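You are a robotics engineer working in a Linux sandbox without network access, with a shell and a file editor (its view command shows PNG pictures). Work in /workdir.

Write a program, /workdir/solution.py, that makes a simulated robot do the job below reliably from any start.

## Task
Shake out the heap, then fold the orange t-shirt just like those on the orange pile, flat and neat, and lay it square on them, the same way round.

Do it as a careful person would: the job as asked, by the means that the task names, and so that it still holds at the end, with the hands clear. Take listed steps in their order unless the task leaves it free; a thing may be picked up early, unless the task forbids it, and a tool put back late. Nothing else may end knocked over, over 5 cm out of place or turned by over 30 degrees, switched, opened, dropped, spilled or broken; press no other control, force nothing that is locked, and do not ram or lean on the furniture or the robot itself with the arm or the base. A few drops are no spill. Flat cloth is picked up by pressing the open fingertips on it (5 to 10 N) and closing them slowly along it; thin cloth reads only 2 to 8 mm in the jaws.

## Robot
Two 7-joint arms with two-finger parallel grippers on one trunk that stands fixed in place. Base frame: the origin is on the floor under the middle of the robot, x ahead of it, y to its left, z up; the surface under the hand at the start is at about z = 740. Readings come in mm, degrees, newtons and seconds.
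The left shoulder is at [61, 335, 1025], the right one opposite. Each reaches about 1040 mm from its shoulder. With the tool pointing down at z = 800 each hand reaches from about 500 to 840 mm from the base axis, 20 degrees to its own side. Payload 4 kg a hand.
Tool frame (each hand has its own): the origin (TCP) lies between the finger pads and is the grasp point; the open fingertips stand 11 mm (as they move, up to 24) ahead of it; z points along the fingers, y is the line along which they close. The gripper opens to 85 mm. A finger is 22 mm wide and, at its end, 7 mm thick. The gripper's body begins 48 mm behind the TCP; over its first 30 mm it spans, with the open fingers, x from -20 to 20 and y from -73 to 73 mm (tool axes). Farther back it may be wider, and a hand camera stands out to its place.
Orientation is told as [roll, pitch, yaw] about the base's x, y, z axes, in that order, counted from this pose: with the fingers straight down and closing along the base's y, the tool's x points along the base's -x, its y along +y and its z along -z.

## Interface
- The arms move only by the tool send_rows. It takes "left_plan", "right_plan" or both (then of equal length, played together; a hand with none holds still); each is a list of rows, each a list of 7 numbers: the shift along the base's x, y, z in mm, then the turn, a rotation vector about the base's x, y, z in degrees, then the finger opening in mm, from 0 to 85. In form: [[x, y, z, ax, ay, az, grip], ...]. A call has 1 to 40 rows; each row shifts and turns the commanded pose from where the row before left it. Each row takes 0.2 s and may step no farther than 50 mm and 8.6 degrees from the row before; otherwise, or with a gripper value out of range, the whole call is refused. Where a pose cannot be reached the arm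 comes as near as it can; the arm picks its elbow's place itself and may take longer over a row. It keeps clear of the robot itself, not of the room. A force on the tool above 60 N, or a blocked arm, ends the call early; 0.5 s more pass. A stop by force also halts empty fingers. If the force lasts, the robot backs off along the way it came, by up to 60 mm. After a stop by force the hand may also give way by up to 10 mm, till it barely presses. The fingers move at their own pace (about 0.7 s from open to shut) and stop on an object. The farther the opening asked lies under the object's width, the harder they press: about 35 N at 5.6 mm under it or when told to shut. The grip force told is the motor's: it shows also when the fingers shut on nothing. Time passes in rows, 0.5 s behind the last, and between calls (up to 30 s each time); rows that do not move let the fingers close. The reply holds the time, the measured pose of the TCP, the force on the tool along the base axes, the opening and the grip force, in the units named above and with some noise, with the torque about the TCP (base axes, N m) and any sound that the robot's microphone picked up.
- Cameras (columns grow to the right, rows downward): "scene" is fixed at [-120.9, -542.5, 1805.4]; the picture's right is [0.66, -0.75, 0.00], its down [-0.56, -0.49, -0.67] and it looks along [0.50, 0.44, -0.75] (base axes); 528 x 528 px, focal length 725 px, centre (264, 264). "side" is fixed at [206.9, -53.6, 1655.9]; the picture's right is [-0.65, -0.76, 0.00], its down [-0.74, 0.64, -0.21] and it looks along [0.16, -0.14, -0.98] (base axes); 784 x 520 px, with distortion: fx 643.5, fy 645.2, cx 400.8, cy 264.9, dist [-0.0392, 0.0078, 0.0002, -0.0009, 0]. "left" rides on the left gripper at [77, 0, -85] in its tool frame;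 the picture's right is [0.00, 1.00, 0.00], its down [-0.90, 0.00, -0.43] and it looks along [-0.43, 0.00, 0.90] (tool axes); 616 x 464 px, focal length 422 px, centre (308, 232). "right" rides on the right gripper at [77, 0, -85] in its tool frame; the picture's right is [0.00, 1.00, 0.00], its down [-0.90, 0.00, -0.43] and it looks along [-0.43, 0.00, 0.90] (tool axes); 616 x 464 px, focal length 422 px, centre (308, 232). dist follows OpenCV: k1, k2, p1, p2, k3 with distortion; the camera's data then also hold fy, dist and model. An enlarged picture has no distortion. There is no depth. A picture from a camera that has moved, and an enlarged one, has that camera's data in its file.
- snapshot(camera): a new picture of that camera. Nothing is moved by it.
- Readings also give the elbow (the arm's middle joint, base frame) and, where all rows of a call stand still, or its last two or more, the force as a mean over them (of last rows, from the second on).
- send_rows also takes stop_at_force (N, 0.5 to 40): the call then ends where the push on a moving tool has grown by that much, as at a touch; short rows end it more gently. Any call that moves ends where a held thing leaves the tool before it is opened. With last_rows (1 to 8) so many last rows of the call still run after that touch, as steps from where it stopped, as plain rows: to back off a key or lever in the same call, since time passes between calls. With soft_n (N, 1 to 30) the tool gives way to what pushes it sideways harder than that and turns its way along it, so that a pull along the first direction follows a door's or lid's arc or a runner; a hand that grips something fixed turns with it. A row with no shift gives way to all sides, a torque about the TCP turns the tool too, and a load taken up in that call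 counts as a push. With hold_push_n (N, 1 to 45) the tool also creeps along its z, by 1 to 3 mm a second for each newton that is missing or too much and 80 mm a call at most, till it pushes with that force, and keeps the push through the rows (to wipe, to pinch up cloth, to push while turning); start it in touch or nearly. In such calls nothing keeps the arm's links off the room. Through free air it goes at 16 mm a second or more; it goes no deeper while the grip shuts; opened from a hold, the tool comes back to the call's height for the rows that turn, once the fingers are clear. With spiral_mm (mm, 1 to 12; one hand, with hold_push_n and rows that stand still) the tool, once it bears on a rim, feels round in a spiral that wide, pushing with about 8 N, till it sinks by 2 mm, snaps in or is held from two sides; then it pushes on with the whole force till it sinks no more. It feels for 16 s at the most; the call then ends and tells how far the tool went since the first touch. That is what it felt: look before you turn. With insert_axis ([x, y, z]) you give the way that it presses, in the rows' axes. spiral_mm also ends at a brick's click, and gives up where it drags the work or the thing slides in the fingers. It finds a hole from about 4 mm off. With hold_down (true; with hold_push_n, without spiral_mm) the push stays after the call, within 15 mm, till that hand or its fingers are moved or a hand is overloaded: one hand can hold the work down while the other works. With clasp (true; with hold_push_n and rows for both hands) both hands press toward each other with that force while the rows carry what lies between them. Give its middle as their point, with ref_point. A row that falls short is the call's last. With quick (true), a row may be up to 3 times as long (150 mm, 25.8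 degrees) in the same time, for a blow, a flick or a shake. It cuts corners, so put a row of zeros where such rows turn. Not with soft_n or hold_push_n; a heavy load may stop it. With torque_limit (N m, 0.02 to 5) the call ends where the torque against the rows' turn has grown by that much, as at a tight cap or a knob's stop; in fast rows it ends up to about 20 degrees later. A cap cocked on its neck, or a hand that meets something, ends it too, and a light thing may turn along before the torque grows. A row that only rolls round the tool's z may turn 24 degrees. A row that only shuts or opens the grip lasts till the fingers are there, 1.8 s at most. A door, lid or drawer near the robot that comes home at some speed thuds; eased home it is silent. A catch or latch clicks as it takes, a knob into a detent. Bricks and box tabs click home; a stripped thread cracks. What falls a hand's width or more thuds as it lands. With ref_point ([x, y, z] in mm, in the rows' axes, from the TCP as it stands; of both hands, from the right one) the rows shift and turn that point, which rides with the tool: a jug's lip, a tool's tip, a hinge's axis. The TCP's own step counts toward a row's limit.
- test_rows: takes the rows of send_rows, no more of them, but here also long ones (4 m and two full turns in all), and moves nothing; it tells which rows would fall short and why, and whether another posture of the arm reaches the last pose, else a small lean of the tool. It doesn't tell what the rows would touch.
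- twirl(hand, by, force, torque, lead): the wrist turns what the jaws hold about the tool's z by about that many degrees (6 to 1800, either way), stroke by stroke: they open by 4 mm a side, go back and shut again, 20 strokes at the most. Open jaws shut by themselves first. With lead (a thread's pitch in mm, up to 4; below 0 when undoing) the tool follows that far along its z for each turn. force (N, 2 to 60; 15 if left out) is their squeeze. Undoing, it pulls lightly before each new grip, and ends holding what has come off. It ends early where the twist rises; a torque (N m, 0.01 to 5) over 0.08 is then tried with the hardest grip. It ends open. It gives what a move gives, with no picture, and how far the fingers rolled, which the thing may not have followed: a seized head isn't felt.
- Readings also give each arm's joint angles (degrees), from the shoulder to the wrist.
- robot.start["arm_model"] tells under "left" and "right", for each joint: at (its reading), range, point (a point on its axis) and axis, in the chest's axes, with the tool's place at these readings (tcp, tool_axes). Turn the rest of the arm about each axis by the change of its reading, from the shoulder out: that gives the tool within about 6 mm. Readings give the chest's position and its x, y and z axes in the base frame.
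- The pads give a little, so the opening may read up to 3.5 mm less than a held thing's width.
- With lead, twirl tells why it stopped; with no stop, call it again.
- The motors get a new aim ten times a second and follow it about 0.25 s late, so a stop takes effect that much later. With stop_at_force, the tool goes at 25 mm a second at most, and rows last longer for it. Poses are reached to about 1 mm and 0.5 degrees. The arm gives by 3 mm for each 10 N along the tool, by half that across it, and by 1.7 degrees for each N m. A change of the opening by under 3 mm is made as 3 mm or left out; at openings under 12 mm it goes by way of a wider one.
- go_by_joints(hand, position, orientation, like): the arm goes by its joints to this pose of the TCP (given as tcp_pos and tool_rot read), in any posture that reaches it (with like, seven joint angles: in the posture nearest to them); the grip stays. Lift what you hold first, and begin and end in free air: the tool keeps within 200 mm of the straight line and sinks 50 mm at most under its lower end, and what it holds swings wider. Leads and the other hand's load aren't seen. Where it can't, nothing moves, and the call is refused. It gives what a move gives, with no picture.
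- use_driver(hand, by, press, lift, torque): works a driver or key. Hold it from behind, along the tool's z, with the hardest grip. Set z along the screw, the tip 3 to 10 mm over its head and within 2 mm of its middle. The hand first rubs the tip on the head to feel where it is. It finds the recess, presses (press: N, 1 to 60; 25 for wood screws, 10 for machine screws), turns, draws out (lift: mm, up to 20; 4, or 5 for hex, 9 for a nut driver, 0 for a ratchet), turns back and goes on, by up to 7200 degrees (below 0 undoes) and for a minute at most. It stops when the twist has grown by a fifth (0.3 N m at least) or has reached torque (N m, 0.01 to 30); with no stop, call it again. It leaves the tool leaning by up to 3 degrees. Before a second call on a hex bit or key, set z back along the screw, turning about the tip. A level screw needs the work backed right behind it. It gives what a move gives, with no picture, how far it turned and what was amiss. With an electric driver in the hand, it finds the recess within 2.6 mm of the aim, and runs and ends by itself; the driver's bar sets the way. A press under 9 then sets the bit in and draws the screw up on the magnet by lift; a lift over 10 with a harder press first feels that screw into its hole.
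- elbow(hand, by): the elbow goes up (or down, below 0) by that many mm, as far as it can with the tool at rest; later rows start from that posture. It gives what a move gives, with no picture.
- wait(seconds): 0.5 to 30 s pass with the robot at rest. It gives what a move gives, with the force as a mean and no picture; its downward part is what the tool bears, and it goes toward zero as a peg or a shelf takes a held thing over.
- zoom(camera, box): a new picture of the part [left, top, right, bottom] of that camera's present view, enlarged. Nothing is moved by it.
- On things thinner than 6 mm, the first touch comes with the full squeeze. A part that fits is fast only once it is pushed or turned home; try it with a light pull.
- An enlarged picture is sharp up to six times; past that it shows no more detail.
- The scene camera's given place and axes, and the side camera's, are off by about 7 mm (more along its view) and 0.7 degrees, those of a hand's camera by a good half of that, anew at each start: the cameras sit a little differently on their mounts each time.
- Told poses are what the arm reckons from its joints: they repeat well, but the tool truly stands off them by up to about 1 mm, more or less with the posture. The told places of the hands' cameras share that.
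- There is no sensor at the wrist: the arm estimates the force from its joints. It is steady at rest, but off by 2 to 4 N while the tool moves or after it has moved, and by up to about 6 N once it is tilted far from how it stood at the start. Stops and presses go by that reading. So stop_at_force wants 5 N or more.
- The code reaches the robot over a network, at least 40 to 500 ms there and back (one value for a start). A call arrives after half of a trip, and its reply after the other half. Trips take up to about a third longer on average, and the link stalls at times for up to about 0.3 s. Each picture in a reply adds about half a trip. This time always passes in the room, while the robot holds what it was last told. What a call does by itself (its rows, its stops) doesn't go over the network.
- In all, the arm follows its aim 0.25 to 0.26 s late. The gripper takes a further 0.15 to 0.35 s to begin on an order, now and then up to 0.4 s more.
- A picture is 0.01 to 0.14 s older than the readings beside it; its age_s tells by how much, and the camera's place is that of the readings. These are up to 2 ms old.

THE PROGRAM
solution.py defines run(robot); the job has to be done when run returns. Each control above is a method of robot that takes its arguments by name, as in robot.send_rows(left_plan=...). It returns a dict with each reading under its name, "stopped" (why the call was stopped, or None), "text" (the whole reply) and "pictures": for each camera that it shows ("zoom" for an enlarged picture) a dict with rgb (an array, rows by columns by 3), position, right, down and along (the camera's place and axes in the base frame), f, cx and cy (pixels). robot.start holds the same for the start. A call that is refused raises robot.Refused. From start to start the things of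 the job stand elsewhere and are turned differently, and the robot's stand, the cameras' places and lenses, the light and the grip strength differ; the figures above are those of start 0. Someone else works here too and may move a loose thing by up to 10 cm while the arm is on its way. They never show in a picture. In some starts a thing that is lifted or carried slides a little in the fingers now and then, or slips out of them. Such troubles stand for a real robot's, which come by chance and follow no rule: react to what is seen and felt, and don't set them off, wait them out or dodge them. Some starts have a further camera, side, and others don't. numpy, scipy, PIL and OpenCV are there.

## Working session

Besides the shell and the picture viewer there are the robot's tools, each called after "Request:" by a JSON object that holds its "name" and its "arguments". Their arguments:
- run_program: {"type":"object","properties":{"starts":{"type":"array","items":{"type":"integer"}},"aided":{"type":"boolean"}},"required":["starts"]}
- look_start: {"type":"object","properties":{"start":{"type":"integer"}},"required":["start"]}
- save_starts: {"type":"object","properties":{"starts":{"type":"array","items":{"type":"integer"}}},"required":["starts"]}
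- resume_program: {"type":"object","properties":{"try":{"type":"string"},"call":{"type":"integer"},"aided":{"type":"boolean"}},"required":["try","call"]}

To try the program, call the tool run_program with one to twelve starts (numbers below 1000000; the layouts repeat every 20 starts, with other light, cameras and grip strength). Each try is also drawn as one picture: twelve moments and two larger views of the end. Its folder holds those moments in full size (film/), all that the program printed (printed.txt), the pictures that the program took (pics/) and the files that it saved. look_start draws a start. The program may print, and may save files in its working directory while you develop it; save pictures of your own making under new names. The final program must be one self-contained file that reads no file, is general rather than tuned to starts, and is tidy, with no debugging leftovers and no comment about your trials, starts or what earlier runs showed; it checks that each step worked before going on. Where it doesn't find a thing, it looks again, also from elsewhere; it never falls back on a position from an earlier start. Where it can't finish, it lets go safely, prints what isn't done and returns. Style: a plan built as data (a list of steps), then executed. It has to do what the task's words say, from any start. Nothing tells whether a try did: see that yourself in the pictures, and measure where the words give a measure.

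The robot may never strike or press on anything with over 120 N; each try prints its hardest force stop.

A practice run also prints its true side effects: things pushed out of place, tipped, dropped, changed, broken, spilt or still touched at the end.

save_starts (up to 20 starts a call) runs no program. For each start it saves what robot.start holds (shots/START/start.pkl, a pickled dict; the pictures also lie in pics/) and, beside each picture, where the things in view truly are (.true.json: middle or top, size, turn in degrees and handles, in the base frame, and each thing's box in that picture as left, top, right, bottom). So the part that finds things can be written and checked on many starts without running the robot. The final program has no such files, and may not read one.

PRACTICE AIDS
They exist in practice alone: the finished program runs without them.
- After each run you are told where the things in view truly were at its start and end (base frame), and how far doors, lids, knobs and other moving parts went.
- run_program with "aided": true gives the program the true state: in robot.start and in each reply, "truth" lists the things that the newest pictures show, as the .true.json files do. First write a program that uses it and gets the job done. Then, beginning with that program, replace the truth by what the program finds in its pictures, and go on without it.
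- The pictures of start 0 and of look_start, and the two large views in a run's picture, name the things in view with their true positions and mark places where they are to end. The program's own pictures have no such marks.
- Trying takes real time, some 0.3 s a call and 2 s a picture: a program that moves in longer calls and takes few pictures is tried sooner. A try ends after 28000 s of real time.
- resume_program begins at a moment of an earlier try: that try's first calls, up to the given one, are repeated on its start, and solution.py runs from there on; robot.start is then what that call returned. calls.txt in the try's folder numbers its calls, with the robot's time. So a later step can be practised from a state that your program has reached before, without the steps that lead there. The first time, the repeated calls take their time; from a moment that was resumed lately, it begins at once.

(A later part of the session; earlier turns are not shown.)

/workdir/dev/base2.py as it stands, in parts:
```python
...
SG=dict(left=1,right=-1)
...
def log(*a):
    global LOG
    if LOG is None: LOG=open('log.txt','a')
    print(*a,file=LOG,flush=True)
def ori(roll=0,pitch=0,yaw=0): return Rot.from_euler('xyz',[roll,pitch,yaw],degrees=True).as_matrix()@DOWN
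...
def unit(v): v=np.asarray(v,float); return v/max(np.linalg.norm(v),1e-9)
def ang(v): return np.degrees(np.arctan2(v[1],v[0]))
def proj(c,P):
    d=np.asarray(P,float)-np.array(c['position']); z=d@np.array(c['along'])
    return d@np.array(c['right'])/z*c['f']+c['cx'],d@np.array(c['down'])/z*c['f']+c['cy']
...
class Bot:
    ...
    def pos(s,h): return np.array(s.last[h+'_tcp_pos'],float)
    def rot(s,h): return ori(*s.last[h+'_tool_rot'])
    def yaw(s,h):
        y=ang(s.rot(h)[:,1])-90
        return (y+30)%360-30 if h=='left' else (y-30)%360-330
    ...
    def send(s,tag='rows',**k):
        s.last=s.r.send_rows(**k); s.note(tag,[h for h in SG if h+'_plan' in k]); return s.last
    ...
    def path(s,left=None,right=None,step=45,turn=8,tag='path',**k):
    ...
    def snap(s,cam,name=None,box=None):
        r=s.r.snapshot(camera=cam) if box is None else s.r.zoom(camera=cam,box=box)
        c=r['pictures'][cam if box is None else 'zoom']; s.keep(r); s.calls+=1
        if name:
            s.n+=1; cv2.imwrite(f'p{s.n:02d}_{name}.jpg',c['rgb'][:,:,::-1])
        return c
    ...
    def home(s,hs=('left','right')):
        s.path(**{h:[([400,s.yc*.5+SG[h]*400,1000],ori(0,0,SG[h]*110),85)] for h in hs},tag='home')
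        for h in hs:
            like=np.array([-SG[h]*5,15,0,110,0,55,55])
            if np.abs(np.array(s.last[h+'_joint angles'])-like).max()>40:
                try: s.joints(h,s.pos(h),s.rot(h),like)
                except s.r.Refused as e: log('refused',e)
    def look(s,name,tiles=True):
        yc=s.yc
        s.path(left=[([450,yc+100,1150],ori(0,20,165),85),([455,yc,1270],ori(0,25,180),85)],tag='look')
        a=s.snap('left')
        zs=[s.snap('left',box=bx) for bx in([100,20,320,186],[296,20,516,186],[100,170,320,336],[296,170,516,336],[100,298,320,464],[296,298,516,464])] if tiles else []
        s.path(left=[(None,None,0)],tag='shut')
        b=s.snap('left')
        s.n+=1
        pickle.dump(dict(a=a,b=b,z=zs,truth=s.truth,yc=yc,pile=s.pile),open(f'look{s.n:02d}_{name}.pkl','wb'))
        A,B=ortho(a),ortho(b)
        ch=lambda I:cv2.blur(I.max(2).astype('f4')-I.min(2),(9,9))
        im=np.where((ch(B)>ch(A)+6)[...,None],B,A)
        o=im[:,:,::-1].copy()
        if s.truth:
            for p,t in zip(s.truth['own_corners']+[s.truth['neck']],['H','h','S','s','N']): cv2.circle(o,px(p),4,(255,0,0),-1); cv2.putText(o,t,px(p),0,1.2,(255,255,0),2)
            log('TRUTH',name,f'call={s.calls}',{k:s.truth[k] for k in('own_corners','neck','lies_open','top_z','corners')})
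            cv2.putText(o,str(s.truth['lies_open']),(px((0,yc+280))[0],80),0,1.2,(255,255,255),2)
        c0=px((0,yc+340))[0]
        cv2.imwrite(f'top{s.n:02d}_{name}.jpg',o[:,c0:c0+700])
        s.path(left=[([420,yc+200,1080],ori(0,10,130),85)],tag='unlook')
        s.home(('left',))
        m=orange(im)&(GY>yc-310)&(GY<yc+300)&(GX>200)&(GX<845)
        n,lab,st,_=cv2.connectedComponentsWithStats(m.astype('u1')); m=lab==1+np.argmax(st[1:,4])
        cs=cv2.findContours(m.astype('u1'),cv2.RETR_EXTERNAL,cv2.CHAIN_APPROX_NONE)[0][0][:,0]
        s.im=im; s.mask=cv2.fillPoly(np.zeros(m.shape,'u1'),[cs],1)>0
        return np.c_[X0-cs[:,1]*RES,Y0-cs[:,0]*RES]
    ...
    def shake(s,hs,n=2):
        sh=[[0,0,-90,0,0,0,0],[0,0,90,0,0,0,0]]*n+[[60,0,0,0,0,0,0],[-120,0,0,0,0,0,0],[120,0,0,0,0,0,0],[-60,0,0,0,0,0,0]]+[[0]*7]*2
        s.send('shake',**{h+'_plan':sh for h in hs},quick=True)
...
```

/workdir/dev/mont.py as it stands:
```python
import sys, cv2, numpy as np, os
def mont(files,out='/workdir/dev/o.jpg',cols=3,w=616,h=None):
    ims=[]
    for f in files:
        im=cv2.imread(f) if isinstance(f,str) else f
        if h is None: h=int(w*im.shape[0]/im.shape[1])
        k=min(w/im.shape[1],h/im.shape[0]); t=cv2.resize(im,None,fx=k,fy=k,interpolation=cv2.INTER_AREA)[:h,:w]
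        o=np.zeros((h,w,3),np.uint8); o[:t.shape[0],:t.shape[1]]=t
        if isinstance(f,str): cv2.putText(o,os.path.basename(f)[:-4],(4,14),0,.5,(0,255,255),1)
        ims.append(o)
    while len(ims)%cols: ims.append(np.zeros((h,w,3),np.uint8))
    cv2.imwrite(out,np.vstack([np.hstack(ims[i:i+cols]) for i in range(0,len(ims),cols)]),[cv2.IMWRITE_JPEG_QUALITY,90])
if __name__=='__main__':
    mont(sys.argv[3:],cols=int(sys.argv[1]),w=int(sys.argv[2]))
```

View /workdir/dev/o.jpg

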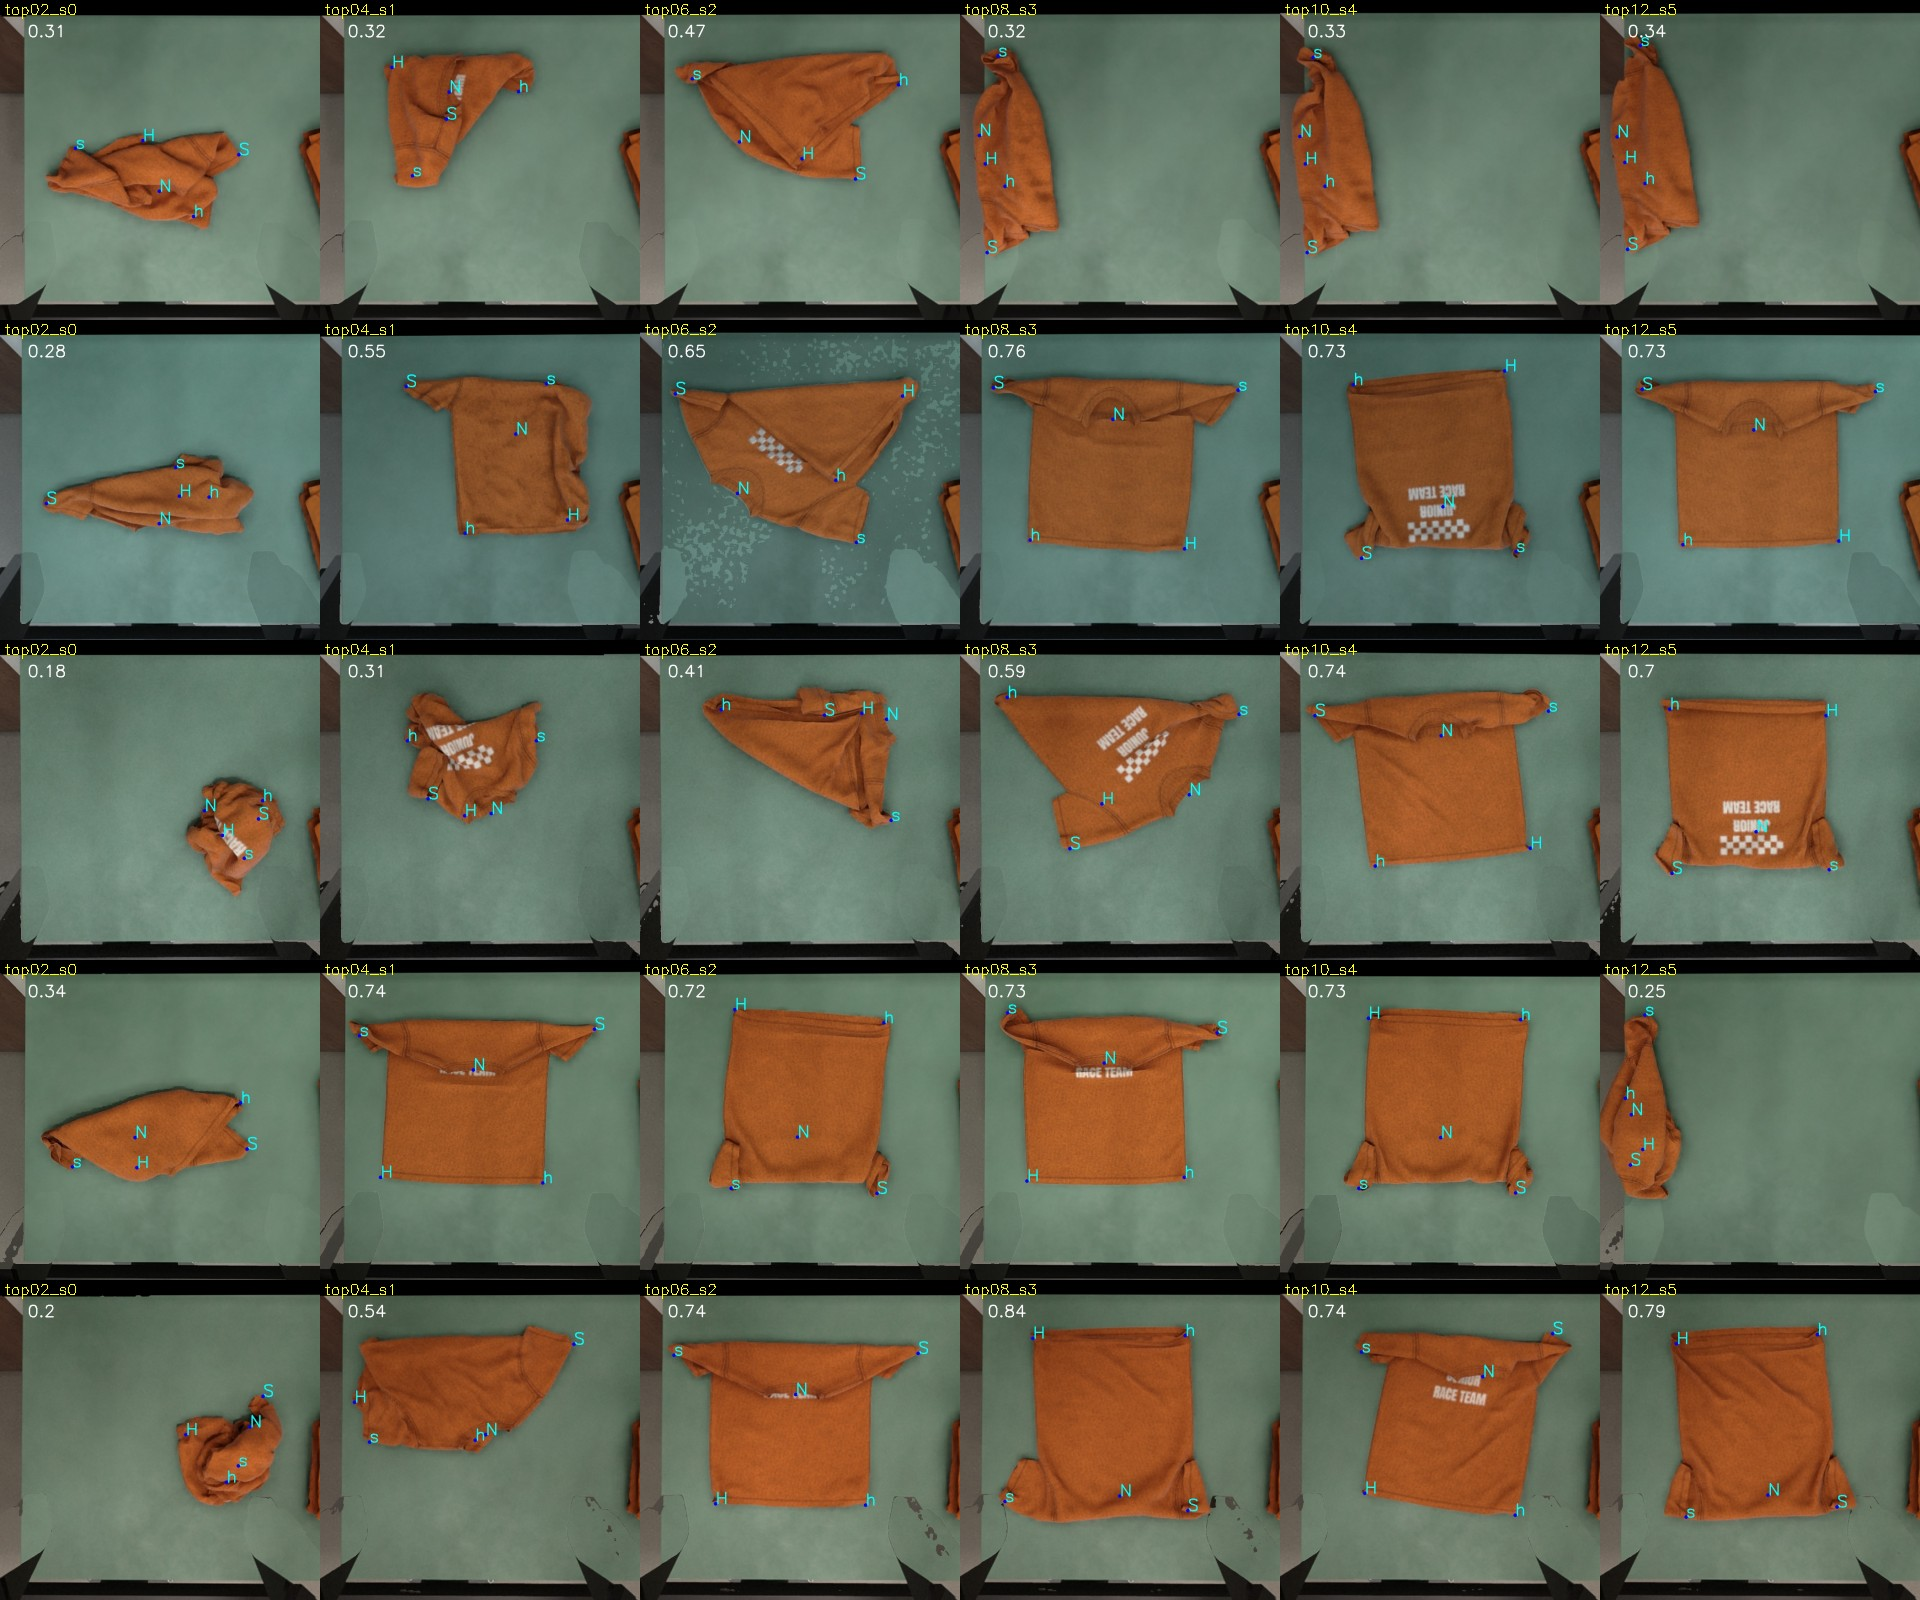

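```bash
cd /workdir; cat > dev/viewlook.py <<'E'
import sys,pickle,numpy as np,cv2
sys.path.insert(0,'/workdir/dev')
from base2 import proj
def hires(f,x1=780,x0=260,y1=None,y0=None,res=.7,z=745,grid=True):
    d=pickle.load(open(f,'rb')); yc=d['yc']
    if y1 is None: y1,y0=yc+290,yc-290
    X,Y=np.meshgrid(np.arange(x1,x0,-res),np.arange(y1,y0,-res),indexing='ij')
    out=None
    for c in [d['a']]+d['z']:
        u,v=proj(c,np.dstack([X,Y,X*0+z])); im=cv2.remap(c['rgb'],u.astype('f4'),v.astype('f4'),1)
        ok=(u>0)&(v>0)&(u<c['rgb'].shape[1]-1)&(v<c['rgb'].shape[0]-1)
        out=im if out is None else np.where(ok[...,None],im,out)
    o=np.ascontiguousarray(out[:,:,::-1])
    if grid:
        for x in range(0,900,50):
            for y in range(-700,400,50):
                p=(int((y1-y)/res),int((x1-x)/res)); cv2.circle(o,p,1,(255,255,255),-1)
                if x==300 and y%100==0: cv2.putText(o,str(y),p,0,.4,(0,255,255))
            cv2.putText(o,str(x),(0,int((x1-x)/res)),0,.4,(0,255,255))
        t=d['truth']
        if t:
            for p in t['own_corners']+[t['neck']]: cv2.circle(o,(int((y1-p[1])/res),int((x1-p[0])/res)),3,(255,0,0),-1)
    return o
if __name__=='__main__':
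    cv2.imwrite('/workdir/dev/o.jpg',np.hstack([hires(f) for f in sys.argv[1:]]))
E
python3 dev/viewlook.py runs/004_start1/look06_s2.pkl runs/004_start2/look08_s3.pkl; grep "TRUTH s[23]" runs/004_start1/log.txt runs/004_start2/log.txt | cut -c1-250; grep -A4 "TRUTH s2" runs/004_start1/log.txt | cut -c1-100; sed -n 70,82p runs/004_start1/calls.txt; for s in 0 1 2 3 4 7 8 9 11 14 17 18; do grep -h "stretch" runs/004_start$s/log.txt | sed -E 's/.*real=[0-9]+ (stopped in row [0-9]+ \(.....? hand\): )?//; s/ j\[[^]]*\]//g; s/\[ *-?0 +[0-9]+ +-?[0-9]+\]//g' | awk '{print substr($0,1,16)}' | tr '\n' ';'; echo; done
```

```text
runs/004_start1/log.txt:TRUTH s2 call=79 {'own_corners': [[694.0, -234.0, 758.0], [510.0, -88.0, 756.0], [699.0, 263.0, 760.0], [374.0, -133.0, 746.0]], 'neck': [481.0, 127.0, 742.0], 'lies_open': 0.65, 'top_z': 776.0, 'corners': [[505.0, 182.0, 742.
runs/004_start1/log.txt:TRUTH s3 call=103 {'own_corners': [[360.0, -151.0, 754.0], [379.0, 187.0, 751.0], [712.0, 267.0, 752.0], [707.0, -268.0, 746.0]], 'neck': [643.0, 6.0, 754.0], 'lies_open': 0.76, 'top_z': 769.0, 'corners': [[360.0, -151.0, 754.
runs/004_start2/log.txt:TRUTH s2 call=83 {'own_corners': [[700.0, -245.0, 761.0], [708.0, 63.0, 763.0], [696.0, -163.0, 787.0], [466.0, -309.0, 761.0]], 'neck': [687.0, -299.0, 742.0], 'lies_open': 0.41, 'top_z': 794.0, 'corners': [[445.0, -268.0, 74
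runs/004_start2/log.txt:TRUTH s3 call=107 {'own_corners': [[502.0, -70.0, 742.0], [735.0, 137.0, 750.0], [404.0, 0.0, 750.0], [698.0, -370.0, 747.0]], 'neck': [522.0, -261.0, 742.0], 'lies_open': 0.59, 'top_z': 778.0, 'corners': [[406.0, 10.0, 749.0]
TRUTH s2 call=79 {'own_corners': [[694.0, -234.0, 758.0], [510.0, -88.0, 756.0], [699.0, 263.0, 760.
#80 unlook t=157.6 real=508  | l [420.0, 200.5, 1079.2] [  0  10 130] F[-1.0, 0.1, -0.2] w85.3 j[-26
#81 home t=160.0 real=508  | l [400.2, 399.5, 1000.5] [  0   0 110] F[-0.8, -0.6, 0.4] w85.3 j[-43  
ACTION sl [699. 263.] [ 374. -133.]
#82 above t=164.0 real=512  | l [694.8, 249.4, 785.2] [ 0  0 51] F[-0.3, -0.1, 0.3] w40.3 j[ -8  65 
70 150.3 s send_rows
71 150.4 s snapshot
72 150.7 s zoom
73 150.9 s zoom
74 151.2 s zoom
75 151.4 s zoom
76 151.6 s zoom
77 151.9 s zoom
78 155.0 s send_rows
79 155.1 s snapshot
80 157.6 s send_rows
81 160.0 s send_rows
82 164.0 s send_rows
the force on the;the force on the;the held thing l; | l [418.6, 224; | l [427.4, 211; | l [422.1, 223; | l [431.7, 208;
the force on the; | l [430.6, 259; | l [429.7, 259;the force on the; | l [430.8, 260;
the force on the; | l [494.3, -77;the force on the; | l [430.4, 159; | l [430.3, 158;the force on the;
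the force on the;the held thing l;the force on the;the held thing l; | l [450.7, 130; | l [427.7, 158;
 | l [430.3, 260;the force on the;the force on the;the force on the;the held thing l;
the held thing l;the force on the;the force on the;the force on the; | l [430.0, 259;
 | l [429.9, 259;the held thing l; | l [435.9, 270; | l [427.8, 259;the force on the; | l [429.8, 259;
the force on the; | l [430.0, 159;the force on the;the force on the;the force on the;
 | l [429.7, 259;the force on the; | l [429.9, 258;the force on the;the held thing l;
the force on the;the force on the; | l [429.5, 159;the force on the; | l [453.9, 123; | l [429.0, 160;
the force on the;the force on the; | l [429.8, 260;the force on the; | l [431.0, 260;
the force on the; | l [429.7, 159;the force on the; | l [430.4, 160;the force on the;
```

View /workdir/dev/o.jpg

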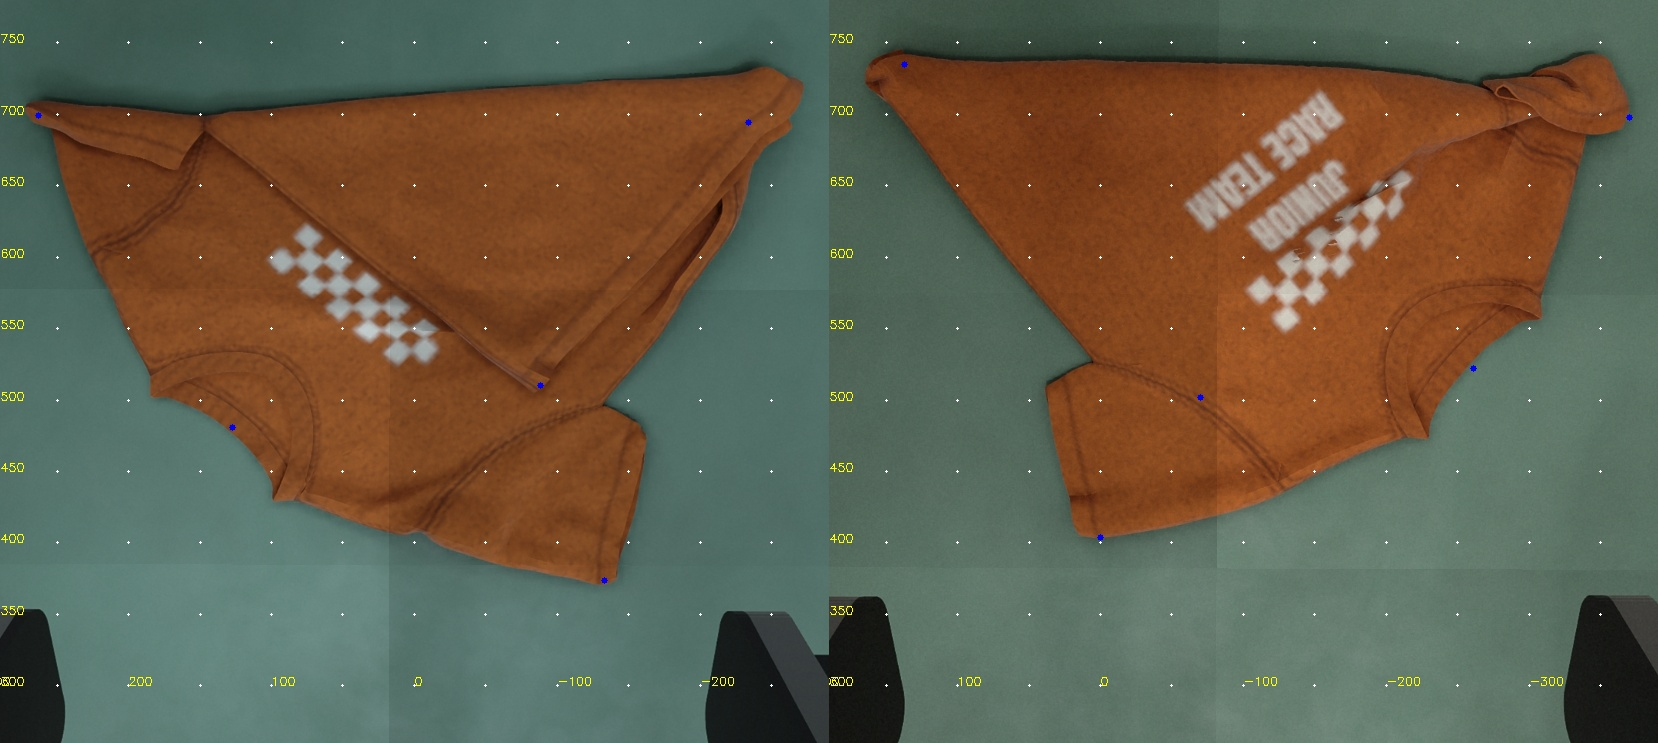

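```bash
cd /workdir; cat > dev/base3.py <<'E'
TIP=22.
def shoulder(h): return np.array([60.,SG[h]*335.,1025.])
def lean(h,tip,least=0):
    d=tip-shoulder(h); r=np.hypot(*d[:2]); t=np.radians(np.arange(least,86,1.))
    wr=r-332*np.sin(t); wz=d[2]+332*np.cos(t); D=np.hypot(wr,wz)
    fore=np.arctan2(wz,wr)-np.arccos(np.clip((D*D+314**2-421**2)/(2*D*314),-1,1))
    bad=np.maximum(D-712,0)+5*np.maximum(np.degrees(fore-t)+90-108,0)
    bad+=np.maximum(np.minimum(60+wr*d[0]/r-490,1025+wz-1210),0)
    return float(np.degrees(t[np.argmin(bad+t*1e-3)]))
def hold(h,tip,yaw,least=0):
    tip=np.array(tip,float); d=unit([*(tip-shoulder(h))[:2],0])
    R=Rot.from_rotvec(np.cross(d,[0,0,1])*np.radians(lean(h,tip,least))).as_matrix()@ori(0,0,yaw)
    return tip-TIP*R[:,2],R
class Bot3(Bot):
    def tip(s,h): return s.pos(h)+TIP*s.rot(h)[:,2]
    def carry(s,way,tag='carry',**k):
        """way: list of {hand:(tip,yaw)}"""
        cur={h:(s.tip(h),s.yw[h]) for h in way[0]}; out={h:[] for h in cur}
        for w in way:
            n=int(max(np.ceil(max(np.linalg.norm(np.array(w[h][0])-cur[h][0])/130,abs(w[h][1]-cur[h][1])/40,.1)) for h in cur))
            for i in range(1,n+1):
                for h in cur: out[h].append(hold(h,cur[h][0]+(np.array(w[h][0])-cur[h][0])*i/n,cur[h][1]+(w[h][1]-cur[h][1])*i/n))
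            cur={h:(np.array(w[h][0],float),w[h][1]) for h in cur}
        for h in cur: s.yw[h]=cur[h][1]
        return s.path(**out,tag=tag,**k)
    def pinch(s,tg,w=40,push=7,z=785):
        s.yw=getattr(s,'yw',{})
        for h in tg: s.yw[h]=s.yaw(h); s.grip[h]=w
        s.carry([{h:([*(p+[0,SG[h]*40]),900],y) for h,(p,y) in tg.items()},{h:([*p,z+30],y) for h,(p,y) in tg.items()},{h:([*p,z-22],y) for h,(p,y) in tg.items()}],tag='above')
        s.path(**{h:[(s.pos(h)-[0,0,z-755],None,w)] for h in tg},step=5,stop_at_force=6,tag='touch')
        rows=[[0,0,0,0,0,0,w/2],[0]*7]
        s.send('pinch',**{h+'_plan':rows for h in tg},hold_push_n=push)
        for h in tg: s.grip[h]=0
    def release(s,hs,w=25,up=60):
        s.path(**{h:[(None,None,w)] for h in hs},tag='open')
        s.path(**{h:[(s.pos(h)+[0,0,up],None,w,4),(s.pos(h)+[0,SG[h]*40,up+90],None,w)] for h in hs},tag='rise')
    def pair(s,c,face,D,z):
        """hands across direction face (deg): 0 = left hand at +y"""
        e=np.array([-np.sin(np.radians(face)),np.cos(np.radians(face))])
        return {h:([*(np.array(c)+SG[h]*e*D/2),z],s.off[h]+face) for h in SG}
E
cat > dev/e4.py <<'E'
def run(robot):
    b=Bot3(robot); b.yc=yc=0
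    A,B=np.array([608.,208]),np.array([424.,-2]); D=np.linalg.norm(A-B); f=ang(A-B)-90
    b.off=dict(left=90,right=-90)
    b.pinch(dict(left=(A,90+f),right=(B,-90+f)),w=30)
    D=282
    b.carry([b.pair((A+B)/2,f,D,830),b.pair([480,60],-60,D,1100),b.pair([490,100],-90,D,1250)])
    b.shake(SG,1)
    b.snap('scene','hang'); b.snap('side','hang'); log(b.truth)
    b.carry([b.pair([490,330],-90,D,1240),b.pair([490,220],-90,D,1160),b.pair([490,50],-90,D,1000),b.pair([490,-130],-90,D,810),b.pair([490,-200],-90,D,750)],tag='lay')
    b.release(SG)
    b.home()
    b.look('flat')
E
cat dev/base2.py dev/base3.py dev/e4.py > solution.py; python3 -c "import solution"
```

```text
(no output)
```

Request:
{"name": "resume_program", "arguments": {"try": "004_start1", "call": 81, "aided": true}}

```text
start 1: the program ran to its end; ended at 210 s after 23 calls; force stops 0; side effects: none; picture: runs/005_start1/film.png
truly, at the start (base frame, mm): orange t-shirt middle [417.0, -16.0, 777.0], its own corners (two of the hem, then the upper outer ends) [[405.0, 52.0, 742.0], [435.0, 8.0, 742.0], [427.0, -127.0, 741.0], [354.0, -2.0, 745.0]], the middle of its top edge [410.0, -50.0, 797.0], 16% lying open; folded orange t-shirt middle [404.0, -440.0, 771.0], turned -77.0 degrees; folded orange t-shirt middle [415.0, -427.0, 750.0], turned -80.0 degrees
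truly, at the end (base frame, mm): orange t-shirt middle [483.0, -41.0, 746.0], its own corners (two of the hem, then the upper outer ends) [[343.0, 170.0, 742.0], [629.0, 202.0, 742.0], [723.0, -126.0, 744.0], [270.0, -115.0, 741.0]], the middle of its top edge [485.0, -244.0, 742.0], 88% lying open; folded orange t-shirt middle [404.0, -440.0, 771.0], turned -77.0 degrees; folded orange t-shirt middle [415.0, -427.0, 750.0], turned -80.0 degrees
```

```bash
cd /workdir; d=$(ls -dt runs/*/ | head -1); cat $d/log.txt | cut -c1-330; python3 dev/viewlook.py $d/look*.pkl; cp dev/o.jpg dev/o1.jpg; python3 dev/mont.py 3 600 $d/p0*.jpg dev/o1.jpg
```

```text
#1 above t=164.2 real=2  | l [607.7, 209.2, 786.1] [ 0  0 49] F[-0.6, -0.6, 1.7] w30.0 j[ -7  56 -38  80  38  57  92] | r [424.2, -2.3, 785.3] [   0    0 -131] F[-1.7, -1.6, -0.9] w30.0 j[ 29  45 -21  96  22  42 -12] 
#2 touch t=166.0 real=5 stopped in row 6 (left hand): the force on the tool changed by as much | l [608.1, 208.7, 766.5] [ 0  0 49] F[-0.3, -1.2, 1.6] w30.0 j[ -7  58 -37  80  39  55  92] | r [424.6, -2.2, 766.1] [   0    0 -131] F[-0.6, -1.6, 1.0] w30.0 j[ 30  47 -20  97  23  40 -12] 
#3 pinch t=172.5 real=28  | l [609.3, 208.0, 766.7] [ 0  0 49] F[1.2, -2.9, 6.7] w3.6 j[ -7  58 -37  80  38  55  92] | r [426.0, -1.5, 766.2] [   0    0 -131] F[-0.1, -2.1, 7.0] w3.6 j[ 29  47 -20  97  22  40 -12] 
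#4 carry t=177.3 real=43  | l [619.8, 105.3, 1264.7] [-11 -26   3] F[-2.3, 1.3, -0.1] w3.6 j[  0  32 -59  40  39  91 142] | r [344.0, 94.9, 1266.8] [-12   7 180] F[0.5, -2.0, -0.6] w3.6 j[ 48  24 -18  37   9 106 -60] 
#5 shake t=182.7 real=57  | l [620.3, 105.0, 1264.8] [-11 -26   3] F[-2.2, -0.8, 0.1] w3.6 j[  0  32 -60  40  40  92 142] | r [344.1, 94.6, 1266.8] [-12   8 180] F[1.3, -1.8, -0.7] w3.6 j[ 47  24 -20  38  10 106 -60] 
{'name': 'orange t-shirt', 'centre': [482.0, 98.0, 1070.0], 'corners': [[256.0, 134.0, 1156.0], [322.0, 62.0, 952.0], [687.0, 102.0, 1110.0], [651.0, 157.0, 1168.0]], 'top_z': 1258.0, 'own_corners': [[340.0, 57.0, 829.0], [632.0, 68.0, 820.0], [645.0, 161.0, 1170.0], [256.0, 131.0, 1167.0]], 'lies_open': 0.14, 'neck': [483.0, 13
#8 lay t=189.6 real=78  | l [627.1, -196.7, 772.0] [ -9 -10   0] F[-2.6, -0.5, 0.4] w3.6 j[ 34  77 -42  31  45  67 124] | r [348.1, -199.9, 773.3] [  0   0 180] F[0.5, -0.4, 0.3] w3.6 j[ 15  33 -12 130  20  19 -45] 
#9 open t=191.6 real=83  | l [627.0, -197.2, 771.5] [ -9 -10   1] F[-1.4, -0.3, 1.2] w24.8 j[ 34  77 -42  31  45  67 124] | r [348.2, -199.8, 772.2] [  0   0 180] F[-0.5, -0.7, 0.0] w24.4 j[ 15  33 -12 130  20  19 -45] 
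#10 rise t=193.8 real=87  | l [627.3, -156.8, 921.5] [ -9 -10   1] F[-0.5, 0.4, 0.9] w24.8 j[ 31  65 -46  31  43  80 127] | r [348.2, -239.6, 922.5] [  0   0 180] F[-0.9, -0.6, -1.5] w24.8 j[ -3  10 -23 122   5  49 -24] 
#11 home t=198.1 real=90  | l [400.9, 399.4, 999.4] [  0   0 110] F[-1.5, 0.5, -0.6] w85.3 j[-39  11 -32 105   6  66  75] | r [399.6, -400.9, 999.6] [   0    0 -110] F[-1.1, 1.2, -0.2] w85.3 j[-30   9 -21 106   4  65  78] 
#12 look t=201.6 real=91  | l [454.0, 0.2, 1270.2] [   0   25 -180] F[-2.6, 0.5, 0.5] w85.3 j[ 46  19 -10  47  24  98 -48] 
#20 shut t=205.7 real=96  | l [453.7, 1.2, 1270.6] [  0  25 180] F[-2.1, 0.1, 1.0] w0.0 j[ 46  19 -10  47  24  98 -48] 
TRUTH flat call=21 {'own_corners': [[343.0, 170.0, 742.0], [629.0, 202.0, 742.0], [723.0, -126.0, 744.0], [270.0, -115.0, 741.0]], 'neck': [485.0, -244.0, 742.0], 'lies_open': 0.88, 'top_z': 775.0, 'corners': [[320.0, -210.0, 752.0], [667.0, -205.0, 746.0], [640.0, 206.0, 742.0], [331.0, 184.0, 747.0]]}
#22 unlook t=208.3 real=97  | l [420.0, 200.0, 1079.4] [  0  10 130] F[-0.5, 0.5, -0.1] w85.3 j[-26   7 -46  96   0  70  30] 
#23 home t=209.9 real=98  | l [400.4, 400.7, 999.9] [  0   0 110] F[-0.5, -1.0, -1.0] w85.3 j[-43  12 -37 105   8  66  74] 
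```

View /workdir/dev/o.jpg

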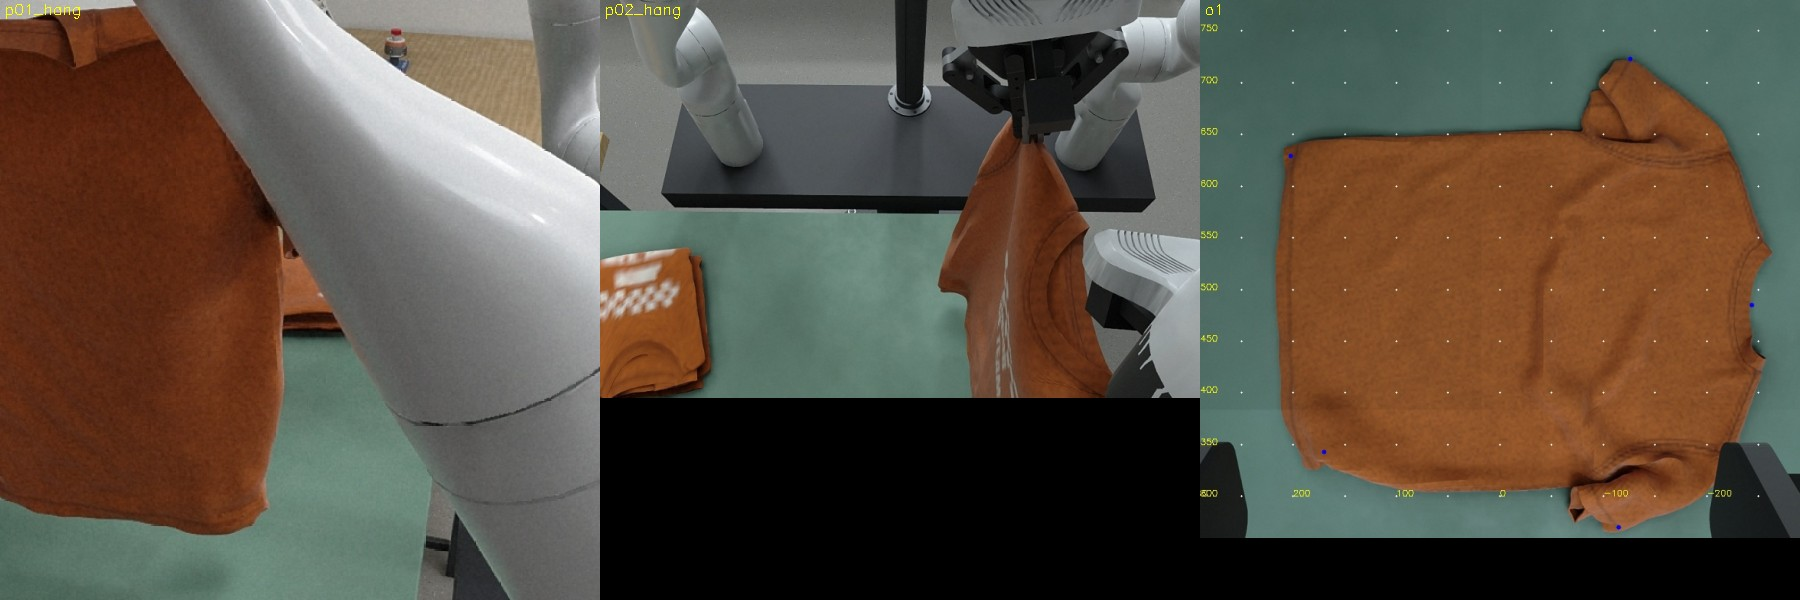

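```bash
cd /workdir; tail -2 runs/005_start1/calls.txt; cat > dev/e5.py <<'E'
def K(b): return np.array(b.truth['own_corners']+[b.truth['neck']])[:,:2]
def tug(b,tg,to):
    b.pinch(tg,w=30)
    b.carry([{h:([*tg[h][0],760],tg[h][1]) for h in tg},{h:([*to[h],757],tg[h][1]) for h in tg},{h:([*to[h],748],tg[h][1]) for h in tg}],step=15,tag='tug')
    b.release(tg); b.home()
def run(robot):
    b=Bot3(robot); b.yc=yc=0
    b.snap('side')
    A=np.array
    tug(b,dict(left=(A([632.,192]),0),right=(A([343.,180]),-180)),dict(left=[637,196],right=[322,194]))
    tug(b,dict(left=(A([280.,-118]),180),right=(A([708.,-128]),0)),dict(left=[232,-140],right=[727,-140]))
    b.look('flat')
E
cat dev/base2.py dev/base3.py dev/e5.py > solution.py; python3 -c "import solution"
```

```text
103 208.3 s send_rows
104 209.9 s send_rows
```

Request:
{"name": "resume_program", "arguments": {"try": "005_start1", "call": 104, "aided": true}}

```text
start 1: the program ran to its end; ended at 275 s after 29 calls; force stops 0; side effects: none; picture: runs/006_start1/film.png
truly, at the start (base frame, mm): orange t-shirt middle [417.0, -16.0, 777.0], its own corners (two of the hem, then the upper outer ends) [[405.0, 52.0, 742.0], [435.0, 8.0, 742.0], [427.0, -127.0, 741.0], [354.0, -2.0, 745.0]], the middle of its top edge [410.0, -50.0, 797.0], 16% lying open; folded orange t-shirt middle [404.0, -440.0, 771.0], turned -77.0 degrees; folded orange t-shirt middle [415.0, -427.0, 750.0], turned -80.0 degrees
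truly, at the end (base frame, mm): orange t-shirt middle [483.0, -33.0, 745.0], its own corners (two of the hem, then the upper outer ends) [[330.0, 187.0, 743.0], [634.0, 206.0, 742.0], [756.0, -150.0, 743.0], [216.0, -143.0, 742.0]], the middle of its top edge [484.0, -227.0, 742.0], 91% lying open; folded orange t-shirt middle [404.0, -440.0, 771.0], turned -77.0 degrees; folded orange t-shirt middle [415.0, -427.0, 750.0], turned -80.0 degrees
```

```bash
cd /workdir; d=$(ls -dt runs/*/ | head -1); cat $d/log.txt | sed -E 's/ j\[[^]]*\]//g'| cut -c1-260 | grep -E "pinch|tug|TRUTH|reach"; python3 - <<E
import sys,glob,cv2; sys.path.insert(0,'dev'); from viewlook import hires
cv2.imwrite('dev/o.jpg',hires(glob.glob('$d/look*.pkl')[0],x0=190))
E
```

```text
#4 pinch t=223.3 real=37  | l [633.3, 189.4, 766.8] [0 0 0] F[-2.4, -1.2, 6.3] w3.6 | r [343.9, 180.7, 767.5] [   0    0 -180] F[-0.5, -3.0, 6.9] w4.8 
#5 tug t=224.9 real=44  | l [636.3, 197.1, 767.0] [0 0 0] F[-2.2, -1.0, 5.0] w3.6 | r [322.7, 194.6, 767.4] [  0   0 180] F[-1.1, -2.8, 3.8] w4.8 
#12 pinch t=250.2 real=87  | l [281.1, -117.5, 767.2] [   0    0 -180] F[-2.7, 0.1, 7.6] w4.8 | r [708.7, -126.0, 767.2] [0 0 0] F[0.4, 1.2, 6.9] w3.6 
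#13 tug t=252.1 real=94  | l [231.7, -140.1, 767.9] [  0   0 180] F[-0.3, 0.7, 2.6] w2.7 | r [726.9, -141.7, 766.7] [0 0 0] F[-3.4, -1.2, 5.8] w3.6 
TRUTH flat call=27 {'own_corners': [[330.0, 187.0, 743.0], [634.0, 206.0, 742.0], [756.0, -150.0, 743.0], [216.0, -143.0, 742.0]], 'neck': [484.0, -227.0, 742.0], 'lies_open': 0.91, 'top_z': 765.0, 'corners': [[326.0, 197.0, 752.0], [216.0, -143.0, 742.0], [75
```

View /workdir/dev/o.jpg

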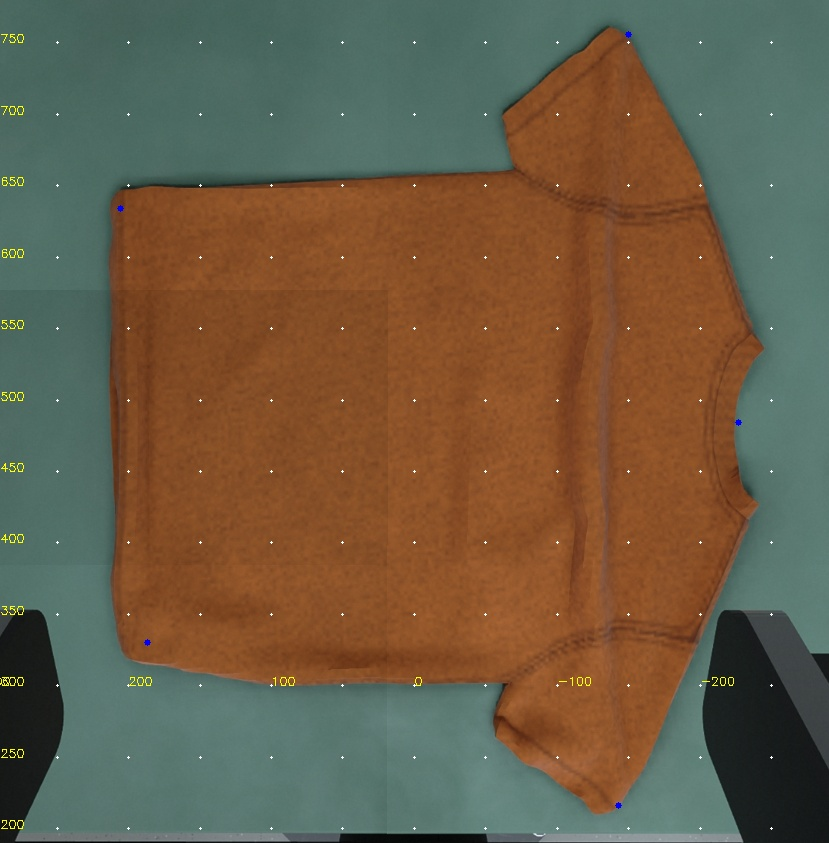

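```bash
cd /workdir; tail -1 runs/006_start1/calls.txt; cat > dev/base4.py <<'E'
A=np.array
def K(b): return np.array(b.truth['own_corners']+[b.truth['neck']])[:,:2]
class Bot4(Bot3):
    def nip(s,tg,w=30,push=7,z=785,n=3):
        """tg: hand -> (held point, outward unit vector, yaw); the inner finger stays on the held point"""
        s.yw=getattr(s,'yw',{})
        for h in tg: s.yw[h]=s.yaw(h); s.grip[h]=w
        c={h:(p+o*(w/2-2),y) for h,(p,o,y) in tg.items()}
        s.carry([{h:([*(p+[0,SG[h]*40]),900],y) for h,(p,y) in c.items()},{h:([*p,z+30],y) for h,(p,y) in c.items()},{h:([*p,z-22],y) for h,(p,y) in c.items()}],tag='above')
        s.path(**{h:[(s.pos(h)-[0,0,z-755],None,w)] for h in tg},step=5,stop_at_force=6,tag='touch')
        s.send('pinch',**{h+'_plan':[[*map(float,-o*(w/2-2)/n),0,0,0,0,w*(1-(i+1)/n)] for i in range(n)]+[[0]*7] for h,(p,o,y) in tg.items()},hold_push_n=push)
        for h in tg: s.grip[h]=0
    def fold(s,tg,c,n,hi=.6,z1=756,step=20):
        way=[]
        for t in np.linspace(0,np.pi,7)[1:]:
            w={}
            for h,(p,o,y) in tg.items():
                r=(p-c)@n
                w[h]=([*(p-n*r*(1-np.cos(t))),744+hi*r*np.sin(t)**1.0+(z1-744)*min(1,t/1.)],y)
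            way.append(w)
        s.carry(way,step=step,tag='fold')
E
cat > dev/e6.py <<'E'
def run(robot):
    b=Bot4(robot); b.yc=yc=0
    X=A([1.,0]); Y=A([0,1.])
    tg=dict(left=(A([622.,197]),X,90),right=(A([722.,-135]),X,-90))
    b.nip(tg); b.fold(tg,A([586.,0]),X); b.release(tg); b.home(); b.look('far')
    tg=dict(left=(A([342.,190]),-X,90),right=(A([250.,-130]),-X,-90))
    b.nip(tg); b.fold(tg,A([378.,0]),-X,z1=760); b.release(tg); b.home(); b.look('near')
E
cat > dev/show.sh <<'E'
cd /workdir; d=${1:-$(ls -dt runs/*/ | head -1)}; echo $d; tail -1 $d/calls.txt; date
cat $d/log.txt | sed -E 's/ j\[[^]]*\]//g'| cut -c1-300 | grep -E "pinch|tug|fold|TRUTH|reach|place|stopped.*(left the|blocked|above)"
python3 - <<E2
import sys,glob,cv2; sys.path.insert(0,'dev'); from viewlook import hires; from mont import mont
f=[hires(f,x0=230,x1=750,res=.9) for f in sorted(glob.glob('$d/look*.pkl'))]+sorted(glob.glob('$d/p[0-9]*.jpg'))
mont(f,cols=min(3,len(f)),w=645)
E2
E
cat dev/base2.py dev/base3.py dev/base4.py dev/e6.py > solution.py; python3 -c "import solution"
```

```text
133 274.5 s send_rows
```

Request:
{"name": "resume_program", "arguments": {"try": "006_start1", "call": 133, "aided": true}}

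```text
start 1: the program ran to its end; ended at 335 s after 38 calls; force stops 0; side effects: none; picture: runs/007_start1/film.png
truly, at the start (base frame, mm): orange t-shirt middle [417.0, -16.0, 777.0], its own corners (two of the hem, then the upper outer ends) [[405.0, 52.0, 742.0], [435.0, 8.0, 742.0], [427.0, -127.0, 741.0], [354.0, -2.0, 745.0]], the middle of its top edge [410.0, -50.0, 797.0], 16% lying open; folded orange t-shirt middle [404.0, -440.0, 771.0], turned -77.0 degrees; folded orange t-shirt middle [415.0, -427.0, 750.0], turned -80.0 degrees
truly, at the end (base frame, mm): orange t-shirt middle [478.0, -31.0, 748.0], its own corners (two of the hem, then the upper outer ends) [[414.0, 190.0, 763.0], [542.0, 209.0, 752.0], [478.0, -141.0, 752.0], [496.0, -142.0, 762.0]], the middle of its top edge [487.0, -231.0, 742.0], 51% lying open; folded orange t-shirt middle [404.0, -440.0, 771.0], turned -77.0 degrees; folded orange t-shirt middle [415.0, -427.0, 750.0], turned -80.0 degrees
```

```bash
bash /workdir/dev/show.sh
```

```text
runs/007_start1/
171 334.6 s send_rows
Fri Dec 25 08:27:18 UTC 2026
#3 pinch t=283.2 real=13  | l [622.2, 197.4, 767.6] [ 0  0 90] F[-1.6, -0.1, 8.0] w3.6 | r [723.8, -135.1, 766.4] [  0   0 -90] F[1.1, -0.9, 5.0] w4.0 
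#4 fold t=288.0 real=40  | l [549.1, 197.7, 774.9] [ 0  0 90] F[-1.1, -2.1, 1.1] w3.6 | r [448.0, -135.7, 773.0] [  0   0 -90] F[0.1, 0.7, -0.3] w3.6 
TRUTH far call=17 {'own_corners': [[330.0, 188.0, 742.0], [545.0, 208.0, 752.0], [468.0, -139.0, 766.0], [220.0, -145.0, 745.0]], 'neck': [486.0, -231.0, 742.0], 'lies_open': 0.7, 'top_z': 771.0, 'corners': [[220.0, -145.0, 745.0], [574.0, -232.0, 745.0], [588.0, 213.0, 745.0], [332.0, 207.0, 742.0]
#22 pinch t=312.4 real=69  | l [341.4, 190.1, 766.6] [ 0  0 90] F[-3.8, -1.1, 5.9] w2.7 | r [249.9, -129.8, 766.0] [  0   0 -90] F[-2.2, 0.0, 7.9] w3.1 
#23 fold t=317.0 real=84  | l [414.4, 190.3, 779.6] [ 0  0 90] F[-1.8, -1.6, -0.4] w2.7 | r [505.1, -130.6, 779.2] [  0   0 -90] F[-2.2, 0.0, -0.3] w3.1 
TRUTH near call=36 {'own_corners': [[414.0, 190.0, 763.0], [542.0, 209.0, 752.0], [478.0, -141.0, 752.0], [496.0, -142.0, 762.0]], 'neck': [487.0, -231.0, 742.0], 'lies_open': 0.51, 'top_z': 772.0, 'corners': [[392.0, 219.0, 750.0], [387.0, -224.0, 748.0], [575.0, -232.0, 745.0], [588.0, 214.0, 744.
```

View /workdir/dev/o.jpg

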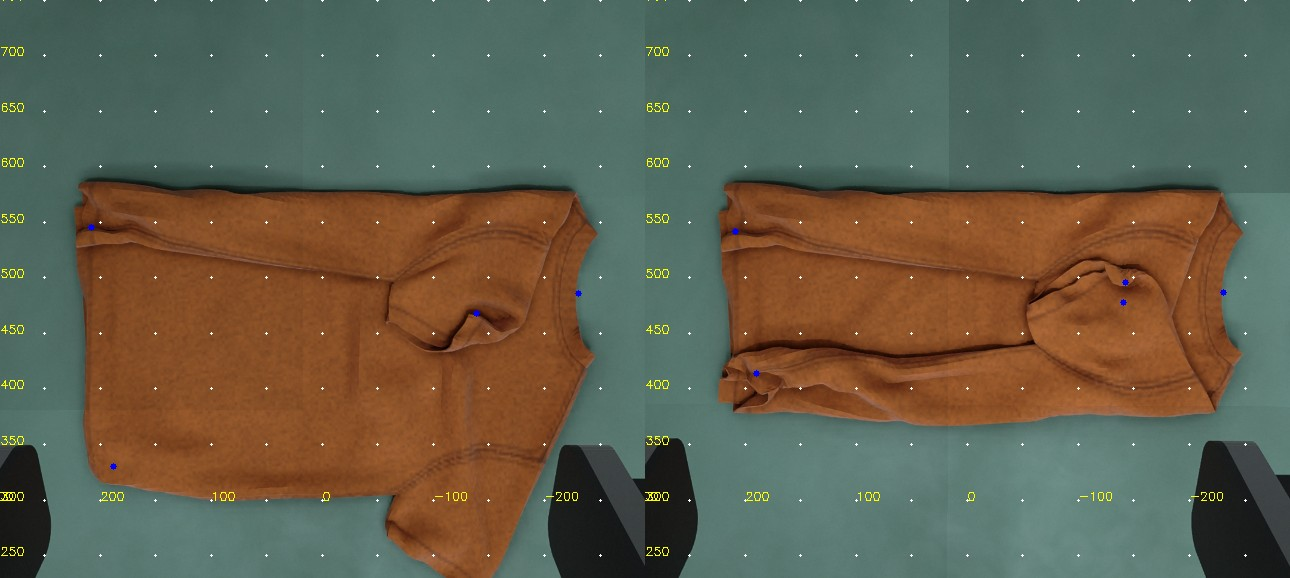

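```bash
cd /workdir; cat > dev/e7.py <<'E'
def run(robot):
    b=Bot4(robot); b.yc=yc=0
    X=A([1.,0]); Y=A([0,1.])
    tg=dict(left=(A([560.,-197]),-Y,180),right=(A([402.,-205]),-X,-90))
    b.nip(tg); b.fold(tg,A([0,-8.]),-Y,hi=.55,z1=768,step=30)
    b.snap('side','held')
    b.path(**{h:[(None,None,30)] for h in tg},tag='open')
    b.path(**{h:[(b.pos(h)+[0,55,0],None,30,5),(b.pos(h)+[0,65,70],None,30,3),(b.pos(h)+[0,40*SG[h],150],None,30)] for h in tg},tag='wipe')
    b.home(); b.look('half')
    b.path(left=[([480,330,830],ori(0,-30,90),85)]); b.snap('left','sideview'); b.home()
E
cat dev/base2.py dev/base3.py dev/base4.py dev/e7.py > solution.py; python3 -c "import solution"
```

```text
(no output)
```

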